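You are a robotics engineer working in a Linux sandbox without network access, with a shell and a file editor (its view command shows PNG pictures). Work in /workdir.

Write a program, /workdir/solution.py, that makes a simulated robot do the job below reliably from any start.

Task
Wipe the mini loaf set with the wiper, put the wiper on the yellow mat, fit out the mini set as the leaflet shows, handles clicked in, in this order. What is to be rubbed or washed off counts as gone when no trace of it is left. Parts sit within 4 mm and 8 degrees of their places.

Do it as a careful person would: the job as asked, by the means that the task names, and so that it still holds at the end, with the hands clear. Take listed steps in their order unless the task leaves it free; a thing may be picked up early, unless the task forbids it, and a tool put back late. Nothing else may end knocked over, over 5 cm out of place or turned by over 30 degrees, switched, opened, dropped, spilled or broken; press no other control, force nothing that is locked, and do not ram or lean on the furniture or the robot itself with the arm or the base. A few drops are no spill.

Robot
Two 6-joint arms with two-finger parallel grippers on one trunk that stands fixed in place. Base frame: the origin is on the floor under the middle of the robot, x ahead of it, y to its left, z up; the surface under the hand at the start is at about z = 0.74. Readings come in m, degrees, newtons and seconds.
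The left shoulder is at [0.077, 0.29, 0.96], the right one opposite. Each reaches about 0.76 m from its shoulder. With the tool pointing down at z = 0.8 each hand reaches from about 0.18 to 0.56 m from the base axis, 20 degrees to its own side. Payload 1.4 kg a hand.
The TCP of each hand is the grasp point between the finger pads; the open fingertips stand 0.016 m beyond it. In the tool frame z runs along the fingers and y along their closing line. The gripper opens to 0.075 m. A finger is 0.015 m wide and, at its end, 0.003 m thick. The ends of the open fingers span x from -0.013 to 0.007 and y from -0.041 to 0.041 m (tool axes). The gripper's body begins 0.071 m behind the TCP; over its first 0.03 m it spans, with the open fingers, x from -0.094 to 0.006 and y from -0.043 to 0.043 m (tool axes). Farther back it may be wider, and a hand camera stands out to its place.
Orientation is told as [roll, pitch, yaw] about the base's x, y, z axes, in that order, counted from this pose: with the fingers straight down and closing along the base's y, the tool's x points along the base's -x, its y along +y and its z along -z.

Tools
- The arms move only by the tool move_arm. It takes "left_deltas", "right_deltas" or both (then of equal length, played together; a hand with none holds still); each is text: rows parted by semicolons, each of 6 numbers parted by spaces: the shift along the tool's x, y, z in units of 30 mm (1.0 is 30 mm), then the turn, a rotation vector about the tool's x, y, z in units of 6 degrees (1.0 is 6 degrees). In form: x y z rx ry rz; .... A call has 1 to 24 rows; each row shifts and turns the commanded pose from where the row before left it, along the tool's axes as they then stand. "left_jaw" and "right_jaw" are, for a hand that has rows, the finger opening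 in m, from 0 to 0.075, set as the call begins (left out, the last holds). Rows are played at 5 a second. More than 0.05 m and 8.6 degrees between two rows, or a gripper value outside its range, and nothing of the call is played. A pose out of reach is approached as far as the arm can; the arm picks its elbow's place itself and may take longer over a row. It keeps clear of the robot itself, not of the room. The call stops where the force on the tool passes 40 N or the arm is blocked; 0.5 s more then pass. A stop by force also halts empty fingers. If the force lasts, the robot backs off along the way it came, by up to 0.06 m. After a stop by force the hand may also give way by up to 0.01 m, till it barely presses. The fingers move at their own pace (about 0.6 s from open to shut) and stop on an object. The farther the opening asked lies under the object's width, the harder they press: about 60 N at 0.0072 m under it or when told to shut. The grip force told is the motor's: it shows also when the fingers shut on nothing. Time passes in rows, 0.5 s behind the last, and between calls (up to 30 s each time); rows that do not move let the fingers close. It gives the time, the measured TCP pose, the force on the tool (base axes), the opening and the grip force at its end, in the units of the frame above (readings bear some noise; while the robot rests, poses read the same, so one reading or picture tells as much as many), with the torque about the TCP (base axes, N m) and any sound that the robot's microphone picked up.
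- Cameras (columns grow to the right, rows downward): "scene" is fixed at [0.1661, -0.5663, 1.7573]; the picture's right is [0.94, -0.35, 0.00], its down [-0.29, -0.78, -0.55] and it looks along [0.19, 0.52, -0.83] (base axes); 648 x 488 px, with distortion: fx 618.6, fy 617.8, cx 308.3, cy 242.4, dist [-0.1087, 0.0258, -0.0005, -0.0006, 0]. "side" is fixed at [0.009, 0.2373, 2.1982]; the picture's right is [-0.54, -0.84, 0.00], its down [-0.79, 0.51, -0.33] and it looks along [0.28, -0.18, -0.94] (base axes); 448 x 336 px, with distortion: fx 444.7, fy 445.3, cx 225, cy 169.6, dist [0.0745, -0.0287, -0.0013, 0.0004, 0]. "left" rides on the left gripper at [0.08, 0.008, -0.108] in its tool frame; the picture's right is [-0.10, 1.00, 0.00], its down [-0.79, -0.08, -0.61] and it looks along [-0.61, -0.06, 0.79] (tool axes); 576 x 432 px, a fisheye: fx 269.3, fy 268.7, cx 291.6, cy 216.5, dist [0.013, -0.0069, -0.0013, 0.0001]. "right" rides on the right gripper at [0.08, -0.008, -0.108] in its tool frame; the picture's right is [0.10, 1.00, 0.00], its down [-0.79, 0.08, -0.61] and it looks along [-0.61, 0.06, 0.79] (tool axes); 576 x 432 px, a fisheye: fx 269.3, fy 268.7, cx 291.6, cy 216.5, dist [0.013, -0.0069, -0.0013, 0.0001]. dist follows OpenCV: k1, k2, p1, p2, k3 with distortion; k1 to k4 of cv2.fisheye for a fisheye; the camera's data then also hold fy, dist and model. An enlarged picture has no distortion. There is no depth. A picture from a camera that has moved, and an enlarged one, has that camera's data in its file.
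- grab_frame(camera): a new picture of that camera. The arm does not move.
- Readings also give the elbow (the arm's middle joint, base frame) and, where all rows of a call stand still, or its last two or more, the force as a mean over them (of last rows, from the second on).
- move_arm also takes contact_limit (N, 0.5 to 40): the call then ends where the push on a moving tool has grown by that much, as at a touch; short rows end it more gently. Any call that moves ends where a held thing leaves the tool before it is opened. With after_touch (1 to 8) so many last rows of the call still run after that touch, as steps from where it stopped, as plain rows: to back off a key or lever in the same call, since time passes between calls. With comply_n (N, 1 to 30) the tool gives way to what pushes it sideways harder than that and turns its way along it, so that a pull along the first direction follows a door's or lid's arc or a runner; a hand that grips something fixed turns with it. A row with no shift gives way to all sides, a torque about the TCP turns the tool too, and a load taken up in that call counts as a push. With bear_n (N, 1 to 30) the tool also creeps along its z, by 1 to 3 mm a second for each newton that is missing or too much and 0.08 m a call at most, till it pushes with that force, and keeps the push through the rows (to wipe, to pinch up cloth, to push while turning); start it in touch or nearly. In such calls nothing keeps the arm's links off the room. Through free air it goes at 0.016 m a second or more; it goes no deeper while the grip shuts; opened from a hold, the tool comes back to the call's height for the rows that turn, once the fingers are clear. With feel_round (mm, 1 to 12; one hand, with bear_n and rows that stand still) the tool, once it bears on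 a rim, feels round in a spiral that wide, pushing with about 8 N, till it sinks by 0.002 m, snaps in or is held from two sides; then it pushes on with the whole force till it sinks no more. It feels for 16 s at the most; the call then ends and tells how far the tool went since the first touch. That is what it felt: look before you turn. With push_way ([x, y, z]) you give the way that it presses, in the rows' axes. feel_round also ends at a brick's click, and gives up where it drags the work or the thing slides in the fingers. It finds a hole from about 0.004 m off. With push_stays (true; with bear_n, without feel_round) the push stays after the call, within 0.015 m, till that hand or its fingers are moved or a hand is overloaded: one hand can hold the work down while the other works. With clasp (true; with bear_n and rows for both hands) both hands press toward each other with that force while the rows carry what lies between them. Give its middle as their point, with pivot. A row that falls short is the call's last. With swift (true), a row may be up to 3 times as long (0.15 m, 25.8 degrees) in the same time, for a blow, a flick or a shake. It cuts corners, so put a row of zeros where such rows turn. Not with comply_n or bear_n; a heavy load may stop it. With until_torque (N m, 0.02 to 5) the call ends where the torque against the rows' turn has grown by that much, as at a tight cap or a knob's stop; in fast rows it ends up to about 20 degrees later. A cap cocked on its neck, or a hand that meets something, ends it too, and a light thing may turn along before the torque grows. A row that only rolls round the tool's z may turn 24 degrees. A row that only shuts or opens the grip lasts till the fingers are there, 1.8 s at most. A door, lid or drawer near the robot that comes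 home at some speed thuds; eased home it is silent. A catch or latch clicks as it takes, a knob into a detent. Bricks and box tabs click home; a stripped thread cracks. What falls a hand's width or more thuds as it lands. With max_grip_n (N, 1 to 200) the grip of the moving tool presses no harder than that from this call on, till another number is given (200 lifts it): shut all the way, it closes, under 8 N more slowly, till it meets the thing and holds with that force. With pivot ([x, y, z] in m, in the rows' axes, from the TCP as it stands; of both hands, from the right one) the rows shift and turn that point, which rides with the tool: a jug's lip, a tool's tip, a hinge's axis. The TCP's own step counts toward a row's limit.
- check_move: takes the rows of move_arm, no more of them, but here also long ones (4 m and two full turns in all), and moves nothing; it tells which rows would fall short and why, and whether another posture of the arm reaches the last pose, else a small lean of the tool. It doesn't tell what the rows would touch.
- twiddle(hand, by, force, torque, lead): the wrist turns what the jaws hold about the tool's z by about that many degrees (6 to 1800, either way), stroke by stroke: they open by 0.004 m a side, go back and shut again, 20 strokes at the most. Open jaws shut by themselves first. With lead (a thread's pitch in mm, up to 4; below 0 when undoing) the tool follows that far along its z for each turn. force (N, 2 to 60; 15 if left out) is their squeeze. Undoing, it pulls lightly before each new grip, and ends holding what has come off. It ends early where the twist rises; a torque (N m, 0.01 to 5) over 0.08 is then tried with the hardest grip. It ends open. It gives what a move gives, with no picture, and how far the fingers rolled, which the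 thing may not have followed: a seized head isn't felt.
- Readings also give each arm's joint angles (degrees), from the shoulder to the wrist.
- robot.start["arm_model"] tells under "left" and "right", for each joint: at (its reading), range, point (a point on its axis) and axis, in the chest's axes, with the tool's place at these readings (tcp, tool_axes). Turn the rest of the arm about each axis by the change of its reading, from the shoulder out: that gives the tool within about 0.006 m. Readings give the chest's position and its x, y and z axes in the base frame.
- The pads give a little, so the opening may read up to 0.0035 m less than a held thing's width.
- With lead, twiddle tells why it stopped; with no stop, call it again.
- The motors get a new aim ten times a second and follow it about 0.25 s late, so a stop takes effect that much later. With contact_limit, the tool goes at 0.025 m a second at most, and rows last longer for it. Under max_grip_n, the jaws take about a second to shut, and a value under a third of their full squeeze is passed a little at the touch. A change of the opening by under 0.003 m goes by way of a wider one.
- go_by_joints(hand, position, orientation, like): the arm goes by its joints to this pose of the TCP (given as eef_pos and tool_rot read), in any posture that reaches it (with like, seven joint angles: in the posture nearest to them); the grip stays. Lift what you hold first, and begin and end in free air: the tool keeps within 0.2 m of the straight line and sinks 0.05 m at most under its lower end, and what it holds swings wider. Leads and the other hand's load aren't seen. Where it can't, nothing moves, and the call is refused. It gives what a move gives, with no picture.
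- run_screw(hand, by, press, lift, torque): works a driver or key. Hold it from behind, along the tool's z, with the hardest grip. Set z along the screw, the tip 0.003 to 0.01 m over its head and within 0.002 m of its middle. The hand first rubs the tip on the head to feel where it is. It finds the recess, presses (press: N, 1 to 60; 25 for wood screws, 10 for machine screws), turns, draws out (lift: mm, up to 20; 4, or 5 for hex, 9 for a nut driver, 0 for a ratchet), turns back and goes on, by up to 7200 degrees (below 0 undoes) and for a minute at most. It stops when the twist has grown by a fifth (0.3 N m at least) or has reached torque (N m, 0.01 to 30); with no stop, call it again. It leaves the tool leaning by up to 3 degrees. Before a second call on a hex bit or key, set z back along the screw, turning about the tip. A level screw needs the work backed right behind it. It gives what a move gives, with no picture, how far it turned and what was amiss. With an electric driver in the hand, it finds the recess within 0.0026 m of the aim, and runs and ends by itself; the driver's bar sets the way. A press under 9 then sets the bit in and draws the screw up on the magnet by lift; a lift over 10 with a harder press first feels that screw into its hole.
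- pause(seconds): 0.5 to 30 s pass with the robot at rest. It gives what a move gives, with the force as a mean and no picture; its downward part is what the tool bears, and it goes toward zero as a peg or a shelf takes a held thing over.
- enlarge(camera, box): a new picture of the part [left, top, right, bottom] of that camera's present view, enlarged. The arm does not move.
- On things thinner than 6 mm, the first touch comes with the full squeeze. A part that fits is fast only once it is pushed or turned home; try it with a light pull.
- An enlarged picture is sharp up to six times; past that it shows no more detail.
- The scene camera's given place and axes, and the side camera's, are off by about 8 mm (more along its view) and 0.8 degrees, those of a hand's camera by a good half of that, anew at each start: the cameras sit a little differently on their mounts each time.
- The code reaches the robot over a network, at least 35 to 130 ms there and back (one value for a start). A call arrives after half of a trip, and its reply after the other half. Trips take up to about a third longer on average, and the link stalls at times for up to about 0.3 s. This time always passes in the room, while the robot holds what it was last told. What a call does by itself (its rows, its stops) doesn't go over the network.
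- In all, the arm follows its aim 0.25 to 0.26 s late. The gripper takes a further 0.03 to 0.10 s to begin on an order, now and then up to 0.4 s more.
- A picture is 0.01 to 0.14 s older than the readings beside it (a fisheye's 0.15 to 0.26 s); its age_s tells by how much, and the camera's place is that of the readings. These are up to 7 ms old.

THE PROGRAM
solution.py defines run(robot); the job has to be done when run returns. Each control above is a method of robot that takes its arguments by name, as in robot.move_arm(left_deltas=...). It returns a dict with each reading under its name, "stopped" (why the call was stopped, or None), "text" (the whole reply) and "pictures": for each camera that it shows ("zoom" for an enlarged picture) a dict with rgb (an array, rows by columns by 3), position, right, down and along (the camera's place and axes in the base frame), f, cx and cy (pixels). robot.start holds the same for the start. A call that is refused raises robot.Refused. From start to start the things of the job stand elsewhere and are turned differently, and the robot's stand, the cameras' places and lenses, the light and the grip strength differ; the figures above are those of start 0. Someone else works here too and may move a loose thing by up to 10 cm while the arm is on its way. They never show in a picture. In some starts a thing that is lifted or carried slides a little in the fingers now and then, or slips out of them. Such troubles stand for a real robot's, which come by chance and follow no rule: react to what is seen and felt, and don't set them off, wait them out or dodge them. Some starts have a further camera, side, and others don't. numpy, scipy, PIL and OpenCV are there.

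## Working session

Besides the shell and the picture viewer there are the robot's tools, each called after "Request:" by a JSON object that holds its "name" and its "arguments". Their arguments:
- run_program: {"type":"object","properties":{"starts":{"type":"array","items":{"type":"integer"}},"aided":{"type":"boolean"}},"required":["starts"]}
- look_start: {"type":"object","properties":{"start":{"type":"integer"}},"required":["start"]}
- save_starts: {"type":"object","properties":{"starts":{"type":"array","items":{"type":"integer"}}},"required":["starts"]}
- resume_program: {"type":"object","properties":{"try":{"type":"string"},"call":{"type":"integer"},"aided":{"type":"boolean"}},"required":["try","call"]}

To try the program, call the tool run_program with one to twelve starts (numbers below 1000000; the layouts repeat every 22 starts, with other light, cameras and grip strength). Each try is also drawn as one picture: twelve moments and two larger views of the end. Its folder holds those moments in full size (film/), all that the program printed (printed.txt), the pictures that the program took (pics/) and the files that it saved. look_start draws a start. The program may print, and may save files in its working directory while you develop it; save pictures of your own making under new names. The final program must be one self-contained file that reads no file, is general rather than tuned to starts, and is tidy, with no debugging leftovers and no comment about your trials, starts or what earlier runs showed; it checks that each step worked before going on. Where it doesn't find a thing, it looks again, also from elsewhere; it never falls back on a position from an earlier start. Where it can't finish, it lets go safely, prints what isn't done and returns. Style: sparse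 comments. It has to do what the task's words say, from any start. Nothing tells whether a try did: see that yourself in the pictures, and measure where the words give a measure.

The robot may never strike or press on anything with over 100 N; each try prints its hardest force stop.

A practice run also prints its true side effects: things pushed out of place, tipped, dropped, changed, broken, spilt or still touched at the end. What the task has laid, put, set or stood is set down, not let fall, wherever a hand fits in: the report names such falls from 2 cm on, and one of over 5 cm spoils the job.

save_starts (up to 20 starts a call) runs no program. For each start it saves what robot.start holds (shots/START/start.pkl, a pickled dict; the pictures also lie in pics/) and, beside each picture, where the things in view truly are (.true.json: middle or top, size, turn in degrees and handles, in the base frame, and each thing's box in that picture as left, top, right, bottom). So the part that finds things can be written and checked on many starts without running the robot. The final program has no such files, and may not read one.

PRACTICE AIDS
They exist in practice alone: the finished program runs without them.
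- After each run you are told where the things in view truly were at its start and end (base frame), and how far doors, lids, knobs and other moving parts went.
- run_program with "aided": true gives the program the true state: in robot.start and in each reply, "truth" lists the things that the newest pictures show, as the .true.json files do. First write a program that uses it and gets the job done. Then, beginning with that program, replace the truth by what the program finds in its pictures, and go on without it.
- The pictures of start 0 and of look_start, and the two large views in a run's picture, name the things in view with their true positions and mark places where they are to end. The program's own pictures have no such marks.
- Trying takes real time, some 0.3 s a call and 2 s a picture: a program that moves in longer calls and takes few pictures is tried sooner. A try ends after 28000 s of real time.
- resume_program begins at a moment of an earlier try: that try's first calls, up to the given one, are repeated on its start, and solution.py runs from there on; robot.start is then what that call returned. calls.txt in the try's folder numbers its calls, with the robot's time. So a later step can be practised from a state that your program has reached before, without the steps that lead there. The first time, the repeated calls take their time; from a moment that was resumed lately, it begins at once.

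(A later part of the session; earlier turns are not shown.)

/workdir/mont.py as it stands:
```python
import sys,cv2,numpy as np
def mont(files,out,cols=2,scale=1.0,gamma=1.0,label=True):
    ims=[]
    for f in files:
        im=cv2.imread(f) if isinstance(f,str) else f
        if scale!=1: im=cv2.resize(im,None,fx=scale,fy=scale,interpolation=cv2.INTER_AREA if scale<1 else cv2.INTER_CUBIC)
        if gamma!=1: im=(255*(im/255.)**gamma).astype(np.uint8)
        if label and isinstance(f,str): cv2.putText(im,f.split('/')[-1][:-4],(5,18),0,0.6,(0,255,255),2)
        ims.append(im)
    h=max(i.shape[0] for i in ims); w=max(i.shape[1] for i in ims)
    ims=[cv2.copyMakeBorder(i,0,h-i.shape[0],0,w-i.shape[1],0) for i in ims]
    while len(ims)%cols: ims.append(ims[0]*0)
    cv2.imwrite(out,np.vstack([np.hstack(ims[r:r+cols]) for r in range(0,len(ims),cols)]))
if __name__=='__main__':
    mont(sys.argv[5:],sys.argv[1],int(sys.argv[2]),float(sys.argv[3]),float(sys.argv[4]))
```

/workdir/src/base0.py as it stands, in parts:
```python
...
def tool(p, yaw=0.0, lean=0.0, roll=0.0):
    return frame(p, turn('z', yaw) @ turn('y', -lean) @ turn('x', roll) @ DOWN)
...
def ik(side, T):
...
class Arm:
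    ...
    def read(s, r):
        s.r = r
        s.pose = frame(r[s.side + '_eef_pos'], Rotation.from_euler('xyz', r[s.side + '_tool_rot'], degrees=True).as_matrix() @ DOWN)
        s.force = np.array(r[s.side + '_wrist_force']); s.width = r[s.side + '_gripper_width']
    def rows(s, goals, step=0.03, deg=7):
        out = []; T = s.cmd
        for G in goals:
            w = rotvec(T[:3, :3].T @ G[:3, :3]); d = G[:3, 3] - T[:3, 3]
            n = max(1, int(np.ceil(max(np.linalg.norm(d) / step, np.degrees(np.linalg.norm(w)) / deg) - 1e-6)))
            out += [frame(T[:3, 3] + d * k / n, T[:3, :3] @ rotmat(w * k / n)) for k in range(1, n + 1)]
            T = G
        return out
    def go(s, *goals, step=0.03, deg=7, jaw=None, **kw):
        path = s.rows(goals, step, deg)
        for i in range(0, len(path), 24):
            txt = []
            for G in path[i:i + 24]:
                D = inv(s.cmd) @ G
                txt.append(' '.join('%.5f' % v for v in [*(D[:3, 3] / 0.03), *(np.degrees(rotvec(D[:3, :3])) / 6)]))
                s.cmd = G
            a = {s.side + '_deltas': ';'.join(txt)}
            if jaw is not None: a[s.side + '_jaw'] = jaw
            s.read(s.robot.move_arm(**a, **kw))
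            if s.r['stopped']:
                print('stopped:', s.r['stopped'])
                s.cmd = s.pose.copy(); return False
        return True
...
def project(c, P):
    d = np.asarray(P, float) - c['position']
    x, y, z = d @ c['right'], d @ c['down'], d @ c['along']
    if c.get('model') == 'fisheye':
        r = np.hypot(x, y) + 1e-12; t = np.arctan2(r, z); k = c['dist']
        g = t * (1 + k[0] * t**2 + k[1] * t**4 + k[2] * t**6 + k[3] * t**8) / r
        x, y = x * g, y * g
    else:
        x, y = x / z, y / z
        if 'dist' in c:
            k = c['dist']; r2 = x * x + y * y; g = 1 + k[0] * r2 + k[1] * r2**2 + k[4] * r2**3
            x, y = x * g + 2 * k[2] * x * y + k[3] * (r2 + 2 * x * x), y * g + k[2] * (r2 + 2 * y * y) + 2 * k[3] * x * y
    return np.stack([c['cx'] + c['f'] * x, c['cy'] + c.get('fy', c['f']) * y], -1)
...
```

View /workdir/w/a.png

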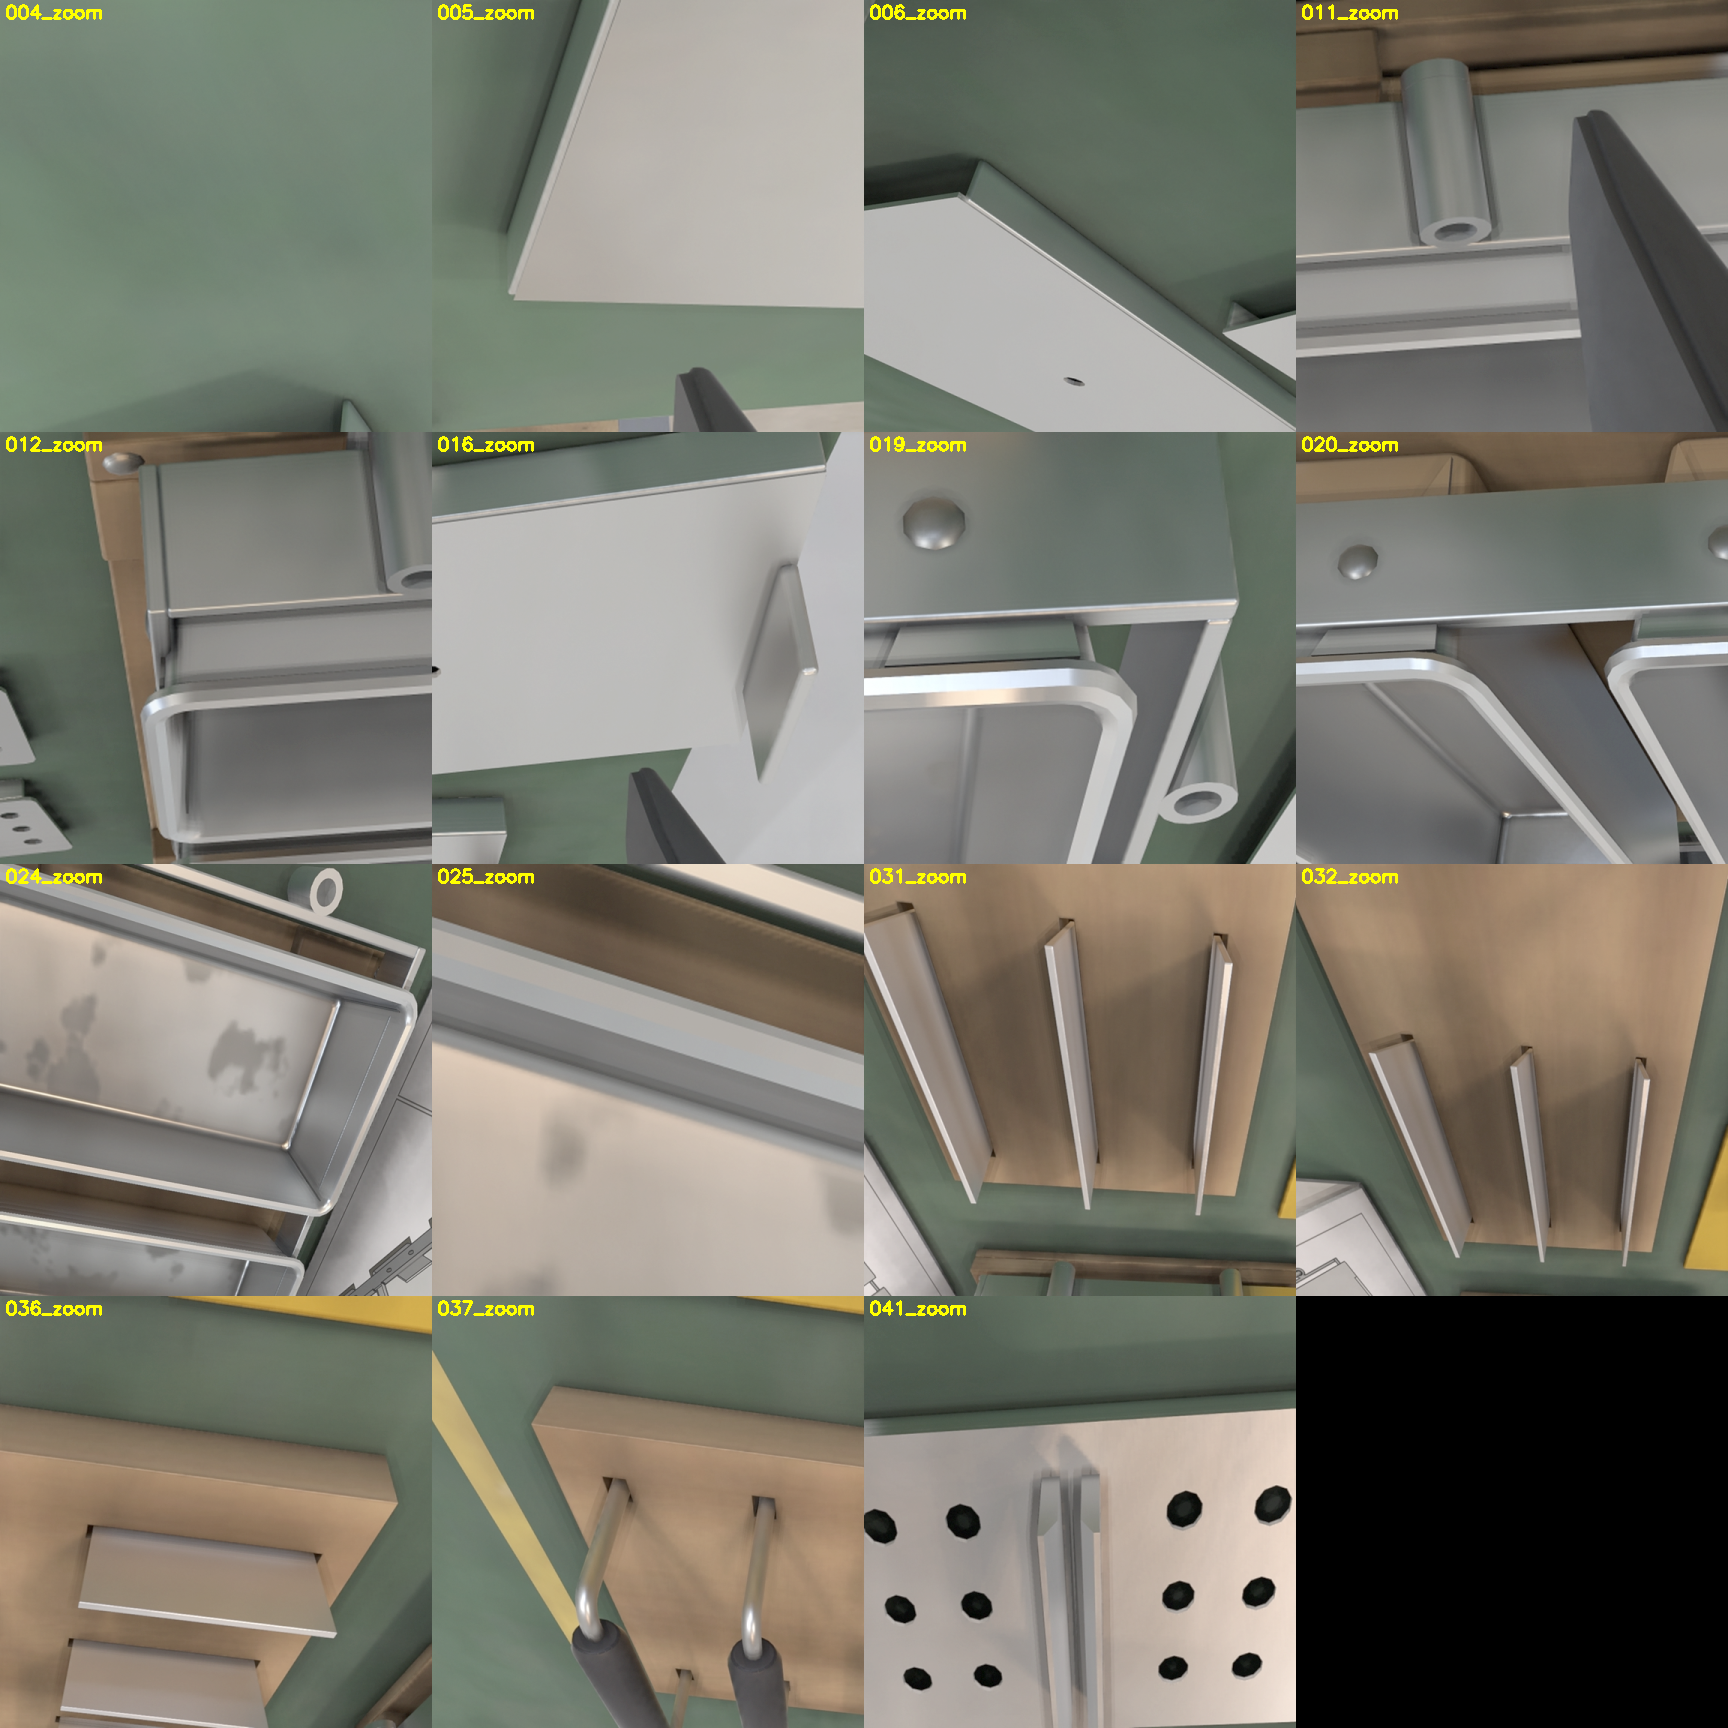

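```bash
cd /workdir; cat > dev.py <<'E'
import json,glob,cv2,numpy as np,pickle,sys
exec(open('/workdir/src/base0.py').read())
from mont import mont
def load(path):
    path=path.replace('.png','')
    c=json.load(open(path+'.json'))
    for k in ('position','right','down','along','dist'):
        if k in c: c[k]=np.array(c[k],float)
    c['rgb']=cv2.imread(path+'.png')[:,:,::-1].copy()
    return c
def pic(run,n):
    return load(glob.glob(f'/workdir/runs/{run:03d}_*/pics/{n:03d}_*.png')[0])
def rect(c,origin,ax,ay,w,h,res=0.0002,grid=0.01,gamma=0.75):
    u=np.arange(-w/2,w/2,res); v=np.arange(-h/2,h/2,res)
    P=np.array(origin)+u[None,:,None]*np.array(ax)-v[:,None,None]*np.array(ay)
    uv=project(c,P).astype(np.float32)
    im=cv2.remap(c['rgb'][:,:,::-1],uv[...,0],uv[...,1],cv2.INTER_CUBIC)
    im=(255*(im/255.)**gamma).astype(np.uint8)
    for k in range(-30,31):
        x=int(round((k*grid+w/2)/res)); y=int(round((-k*grid+h/2)/res))
        cv2.line(im,(x,0),(x,10),(0,255,255)); cv2.line(im,(0,y),(10,y),(0,255,255))
        cv2.putText(im,str(int(k*grid*1000)),(x+2,20),0,0.4,(0,255,255)); cv2.putText(im,str(int(k*grid*1000)),(12,y+4),0,0.4,(0,255,255))
        for j in range(-30,31):
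            cv2.circle(im,(x,int(round((-j*grid+h/2)/res))),1,(0,0,255),-1)
    return im
E
python3 - <<'E'
from dev import *
a=rect(pic(3,4),[0.54,-0.04,0.797],[1,0,0],[0,1,0],0.2,0.16,0.00025)
b=rect(pic(3,3),[0.54,0.14,0.797],[1,0,0],[0,1,0],0.2,0.2,0.00025)
c=rect(pic(3,7),[0.354,0.051,0.744],[1,0,0],[0,1,0],0.2,0.1,0.00025)
d=rect(pic(5,6),[0.3993,0.0998,0.9022],[1,0,0],[0,0,1],0.2,0.2,0.00025,gamma=0.5)
d=rect(pic(5,6),[0.3993+0.04,0.0998-0.002,0.9022+0.04],[1,0,0],[0,0,1],0.2,0.16,0.00025,gamma=0.5)
mont([a,b,c,d],'w/a.png',2)
E
```

```text
(no output)
```

View /workdir/w/a.png

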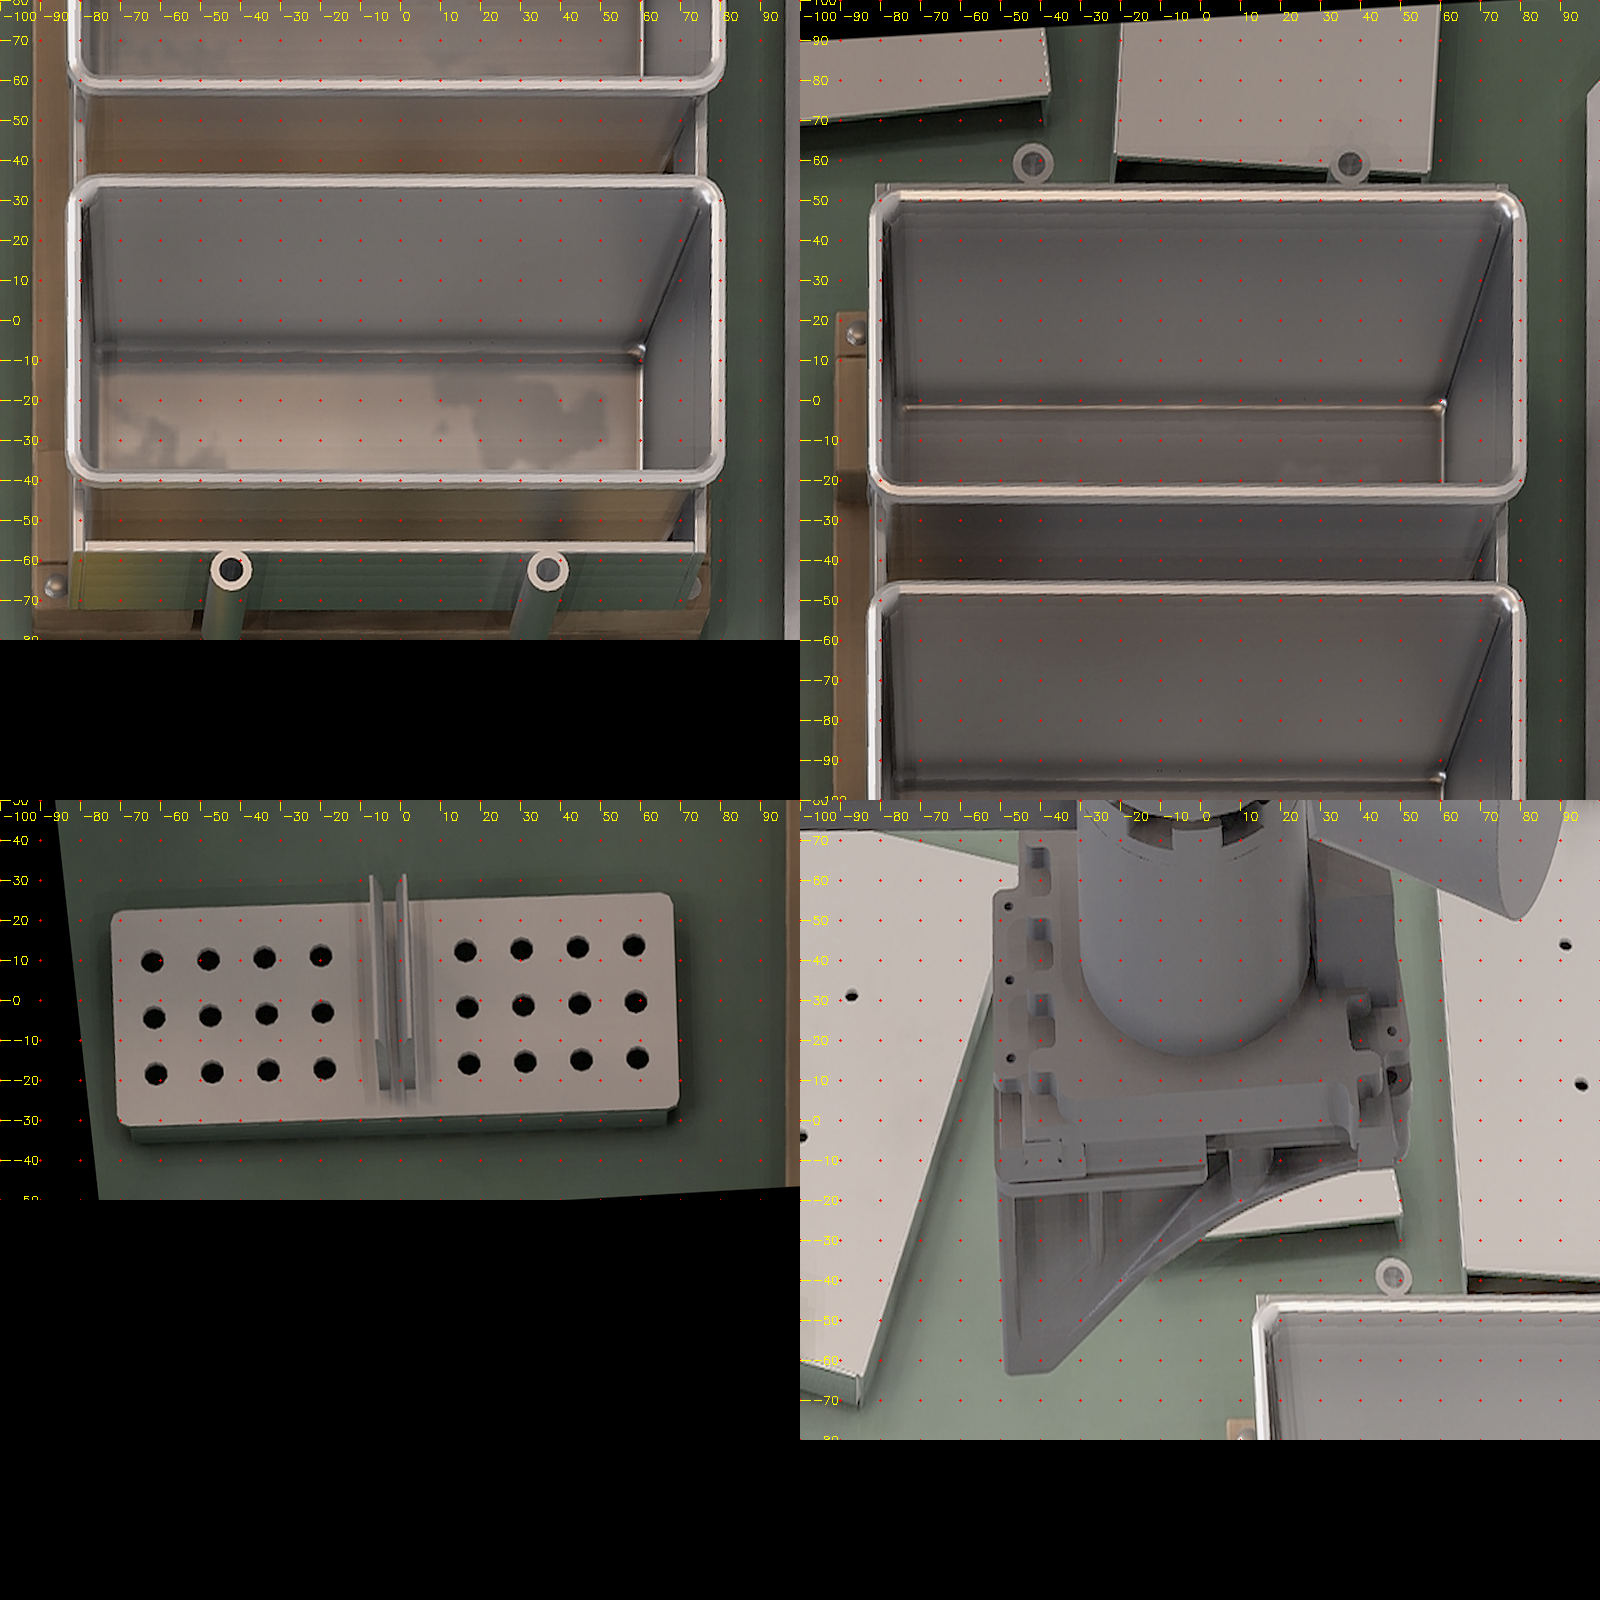

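```bash
cd /workdir; python3 - <<'E'
s=open('src/base0.py').read()
s=s.replace("""            if s.r['stopped']:
""","""            extra = [l for l in s.r['text'].split('\\n') if not l.startswith(('clock', 'left_', 'right_', 'chest', 'left joints', 'right joints'))]
            if extra: print('TEXT', extra)
            if s.r['stopped']:
""")
open('src/base0.py','w').write(s)
E
cat > w/e1.py <<'E'
def run(robot):
    L, R = Arm(robot, 'left'), Arm(robot, 'right')
    sy=[t for t in robot.start['truth'] if t['name']=='mini loaf set'][0]['centre'][1]
    rng=np.random.default_rng(1)
    log=[]
    def shot(a):
        r=robot.grab_frame(camera=a.side); c=r['pictures'][a.side]
        log.append((a.side,a.pose.copy(),a.cmd.copy(),a.r[a.side+'_joint angles'],c,a.width))
    def ok(a,T):
        q,m=ik(a.side,T)
        return m>0.012 and abs(q[3])<84 and abs(q[5])<112
    for a,s in ((L,1),(R,-1)):
        home=a.cmd.copy(); n=0
        while n<12:
            yaw=[0,-90*s,-90*s,-45*s][n%4]+rng.uniform(-10,10)
            T=tool([rng.uniform(0.42,0.56),sy+rng.uniform(-0.12,0.12),rng.uniform(0.85,0.89)],yaw,rng.uniform(5,32))
            if not all(ok(a,P) for P in a.rows([T])): continue
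            a.go(T,T,T,jaw=[0.075,0.03,0.0][n%3]); shot(a); n+=1
        for d in ([0.004,0,0],[-0.004,0,0],[0,0.004,0],[0,-0.004,0],[0,0,0.004],[0,0,-0.004]):
            T=a.cmd.copy(); T[:3,3]+=np.array(d)*2
            a.go(T,T,T); shot(a)
        a.go(home)
    pickle.dump(log,open('survey.pkl','wb'))
E
cat src/base0.py w/e1.py > solution.py
```

```text
(no output)
```

Request:
{"name": "run_program", "arguments": {"starts": [3,0,7], "aided": true}}

```text
start 3: the program ran to its end; ended at 87 s after 74 calls; force stops 0; side effects: none; picture: runs/008_start3/film.png
truly, at the start (base frame, m): wiper middle [0.384, -0.216, 0.751]; mini loaf set middle [0.54, 0.06, 0.772], turned -90.0 degrees; yellow mat top [0.385, -0.218, 0.744], turned -90.0 degrees; pierced false floor middle [0.352, 0.152, 0.752], turned -85.0 degrees; tin divider middle [0.522, -0.174, 0.764], turned -90.0 degrees; mini sliding lid middle [0.328, 0.311, 0.755], turned -15.0 degrees; pierced false floor middle [0.354, 0.051, 0.752], turned -88.0 degrees; tin divider middle [0.56, -0.174, 0.764], turned -90.0 degrees; mini sliding lid middle [0.458, 0.345, 0.755], turned -174.0 degrees; pierced false floor middle [0.354, -0.04, 0.752], turned -83.0 degrees; tin divider middle [0.598, -0.174, 0.764], turned -90.0 degrees; mini sliding lid middle [0.571, 0.331, 0.755], turned 177.0 degrees; carrying handle middle [0.56, -0.244, 0.778], turned -90.0 degrees; carrying handle middle [0.56, -0.286, 0.778], turned -90.0 degrees; red spacer middle [0.325, -0.565, 0.752], turned 180.0 degrees; five-hole plate middle [0.385, -0.435, 0.748], turned -65.0 degrees
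truly, at the end (base frame, m): wiper middle [0.384, -0.216, 0.751]; mini loaf set middle [0.54, 0.06, 0.772], turned -90.0 degrees; yellow mat top [0.385, -0.218, 0.744], turned -90.0 degrees; pierced false floor middle [0.352, 0.152, 0.752], turned -85.0 degrees; tin divider middle [0.522, -0.174, 0.764], turned -90.0 degrees; mini sliding lid middle [0.328, 0.311, 0.755], turned -15.0 degrees; pierced false floor middle [0.354, 0.051, 0.752], turned -88.0 degrees; tin divider middle [0.56, -0.174, 0.764], turned -90.0 degrees; mini sliding lid middle [0.458, 0.345, 0.755], turned -174.0 degrees; pierced false floor middle [0.354, -0.04, 0.752], turned -83.0 degrees; tin divider middle [0.598, -0.174, 0.764], turned -90.0 degrees; mini sliding lid middle [0.571, 0.331, 0.755], turned 177.0 degrees; carrying handle middle [0.56, -0.244, 0.778], turned -90.0 degrees; carrying handle middle [0.56, -0.286, 0.778], turned -90.0 degrees; red spacer middle [0.325, -0.565, 0.752], turned 180.0 degrees; five-hole plate middle [0.385, -0.435, 0.748], turned -65.0 degrees

start 0: the program ran to its end; ended at 87 s after 74 calls; force stops 0; side effects: none; picture: runs/008_start0/film.png
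truly, at the start (base frame, m): wiper middle [0.384, -0.266, 0.751]; mini loaf set middle [0.54, 0.01, 0.772], turned -90.0 degrees; yellow mat top [0.385, -0.268, 0.744], turned -90.0 degrees; pierced false floor middle [0.332, 0.114, 0.752], turned -90.0 degrees; tin divider middle [0.522, -0.224, 0.764], turned -90.0 degrees; mini sliding lid middle [0.335, 0.29, 0.755], turned -164.0 degrees; pierced false floor middle [0.342, 0.006, 0.752], turned -101.0 degrees; tin divider middle [0.56, -0.224, 0.764], turned -90.0 degrees; mini sliding lid middle [0.471, 0.281, 0.755], turned 170.0 degrees; pierced false floor middle [0.356, -0.094, 0.752], turned -86.0 degrees; tin divider middle [0.598, -0.224, 0.764], turned -90.0 degrees; mini sliding lid middle [0.647, 0.319, 0.755], turned -114.0 degrees; carrying handle middle [0.56, -0.294, 0.778], turned -90.0 degrees; carrying handle middle [0.56, -0.336, 0.778], turned -90.0 degrees; five-hole plate middle [0.385, -0.485, 0.748], turned -65.0 degrees; red spacer middle [0.325, -0.615, 0.752], turned 180.0 degrees
truly, at the end (base frame, m): wiper middle [0.384, -0.266, 0.751]; mini loaf set middle [0.54, 0.01, 0.772], turned -90.0 degrees; yellow mat top [0.385, -0.268, 0.744], turned -90.0 degrees; pierced false floor middle [0.332, 0.114, 0.752], turned -90.0 degrees; tin divider middle [0.522, -0.224, 0.764], turned -90.0 degrees; mini sliding lid middle [0.335, 0.29, 0.755], turned -164.0 degrees; pierced false floor middle [0.342, 0.006, 0.752], turned -101.0 degrees; tin divider middle [0.56, -0.224, 0.764], turned -90.0 degrees; mini sliding lid middle [0.471, 0.281, 0.755], turned 170.0 degrees; pierced false floor middle [0.356, -0.094, 0.752], turned -86.0 degrees; tin divider middle [0.598, -0.224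, 0.764], turned -90.0 degrees; mini sliding lid middle [0.647, 0.319, 0.755], turned -114.0 degrees; carrying handle middle [0.56, -0.294, 0.778], turned -90.0 degrees; carrying handle middle [0.56, -0.336, 0.778], turned -90.0 degrees; red spacer middle [0.325, -0.615, 0.752], turned 180.0 degrees; five-hole plate middle [0.385, -0.485, 0.748], turned -65.0 degrees
TEXT ['right hand out of reach, approached as far as the arm can: row 19 (row 19: the arm would meet the other arm; short by 0.005 m and 0.0 degrees)']
TEXT ['right hand out of reach, approached as far as the arm can: row 7 (row 7: the arm would meet the other arm; short by 0.011 m and 4.0 degrees)']

start 7: the program ran to its end; ended at 88 s after 74 calls; force stops 0; side effects: none; picture: runs/008_start7/film.png
truly, at the start (base frame, m): wiper middle [0.384, -0.216, 0.751]; mini loaf set middle [0.54, 0.06, 0.772], turned -90.0 degrees; yellow mat top [0.385, -0.218, 0.744], turned -90.0 degrees; pierced false floor middle [0.338, 0.139, 0.752], turned 95.0 degrees; tin divider middle [0.522, -0.174, 0.764], turned -90.0 degrees; mini sliding lid middle [0.325, 0.337, 0.755], turned 174.0 degrees; pierced false floor middle [0.35, 0.053, 0.752], turned -95.0 degrees; tin divider middle [0.56, -0.174, 0.764], turned -90.0 degrees; mini sliding lid middle [0.451, 0.324, 0.755], turned -172.0 degrees; pierced false floor middle [0.349, -0.036, 0.752], turned -90.0 degrees; tin divider middle [0.598, -0.174, 0.764], turned -90.0 degrees; mini sliding lid middle [0.588, 0.353, 0.755], turned -179.0 degrees; carrying handle middle [0.56, -0.244, 0.778], turned -90.0 degrees; carrying handle middle [0.56, -0.286, 0.778], turned -90.0 degrees; red spacer middle [0.325, -0.565, 0.752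], turned 180.0 degrees; five-hole plate middle [0.385, -0.435, 0.748], turned -65.0 degrees
truly, at the end (base frame, m): wiper middle [0.384, -0.216, 0.751]; mini loaf set middle [0.54, 0.06, 0.772], turned -90.0 degrees; yellow mat top [0.385, -0.218, 0.744], turned -90.0 degrees; pierced false floor middle [0.338, 0.139, 0.752], turned 95.0 degrees; tin divider middle [0.522, -0.174, 0.764], turned -90.0 degrees; mini sliding lid middle [0.325, 0.337, 0.755], turned 174.0 degrees; pierced false floor middle [0.35, 0.053, 0.752], turned -95.0 degrees; tin divider middle [0.56, -0.174, 0.764], turned -90.0 degrees; mini sliding lid middle [0.451, 0.324, 0.755], turned -172.0 degrees; pierced false floor middle [0.349, -0.036, 0.752], turned -90.0 degrees; tin divider middle [0.598, -0.174, 0.764], turned -90.0 degrees; mini sliding lid middle [0.588, 0.353, 0.755], turned -179.0 degrees; carrying handle middle [0.56, -0.244, 0.778], turned -90.0 degrees; carrying handle middle [0.56, -0.286, 0.778], turned -90.0 degrees; red spacer middle [0.325, -0.565, 0.752], turned 180.0 degrees; five-hole plate middle [0.385, -0.435, 0.748], turned -65.0 degrees
```

```bash
cd /workdir; ls runs; ls runs/008*/
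```

```text
003_start3
004_start12
005_start3
006_start3
007_start3
008_start0
008_start3
008_start7
runs/008_start0/:
calls.txt
film
film.png
pics
printed.txt
solution.py
survey.pkl

runs/008_start3/:
calls.txt
film
film.png
pics
printed.txt
solution.py
survey.pkl

runs/008_start7/:
calls.txt
film
film.png
pics
printed.txt
solution.py
survey.pkl
```

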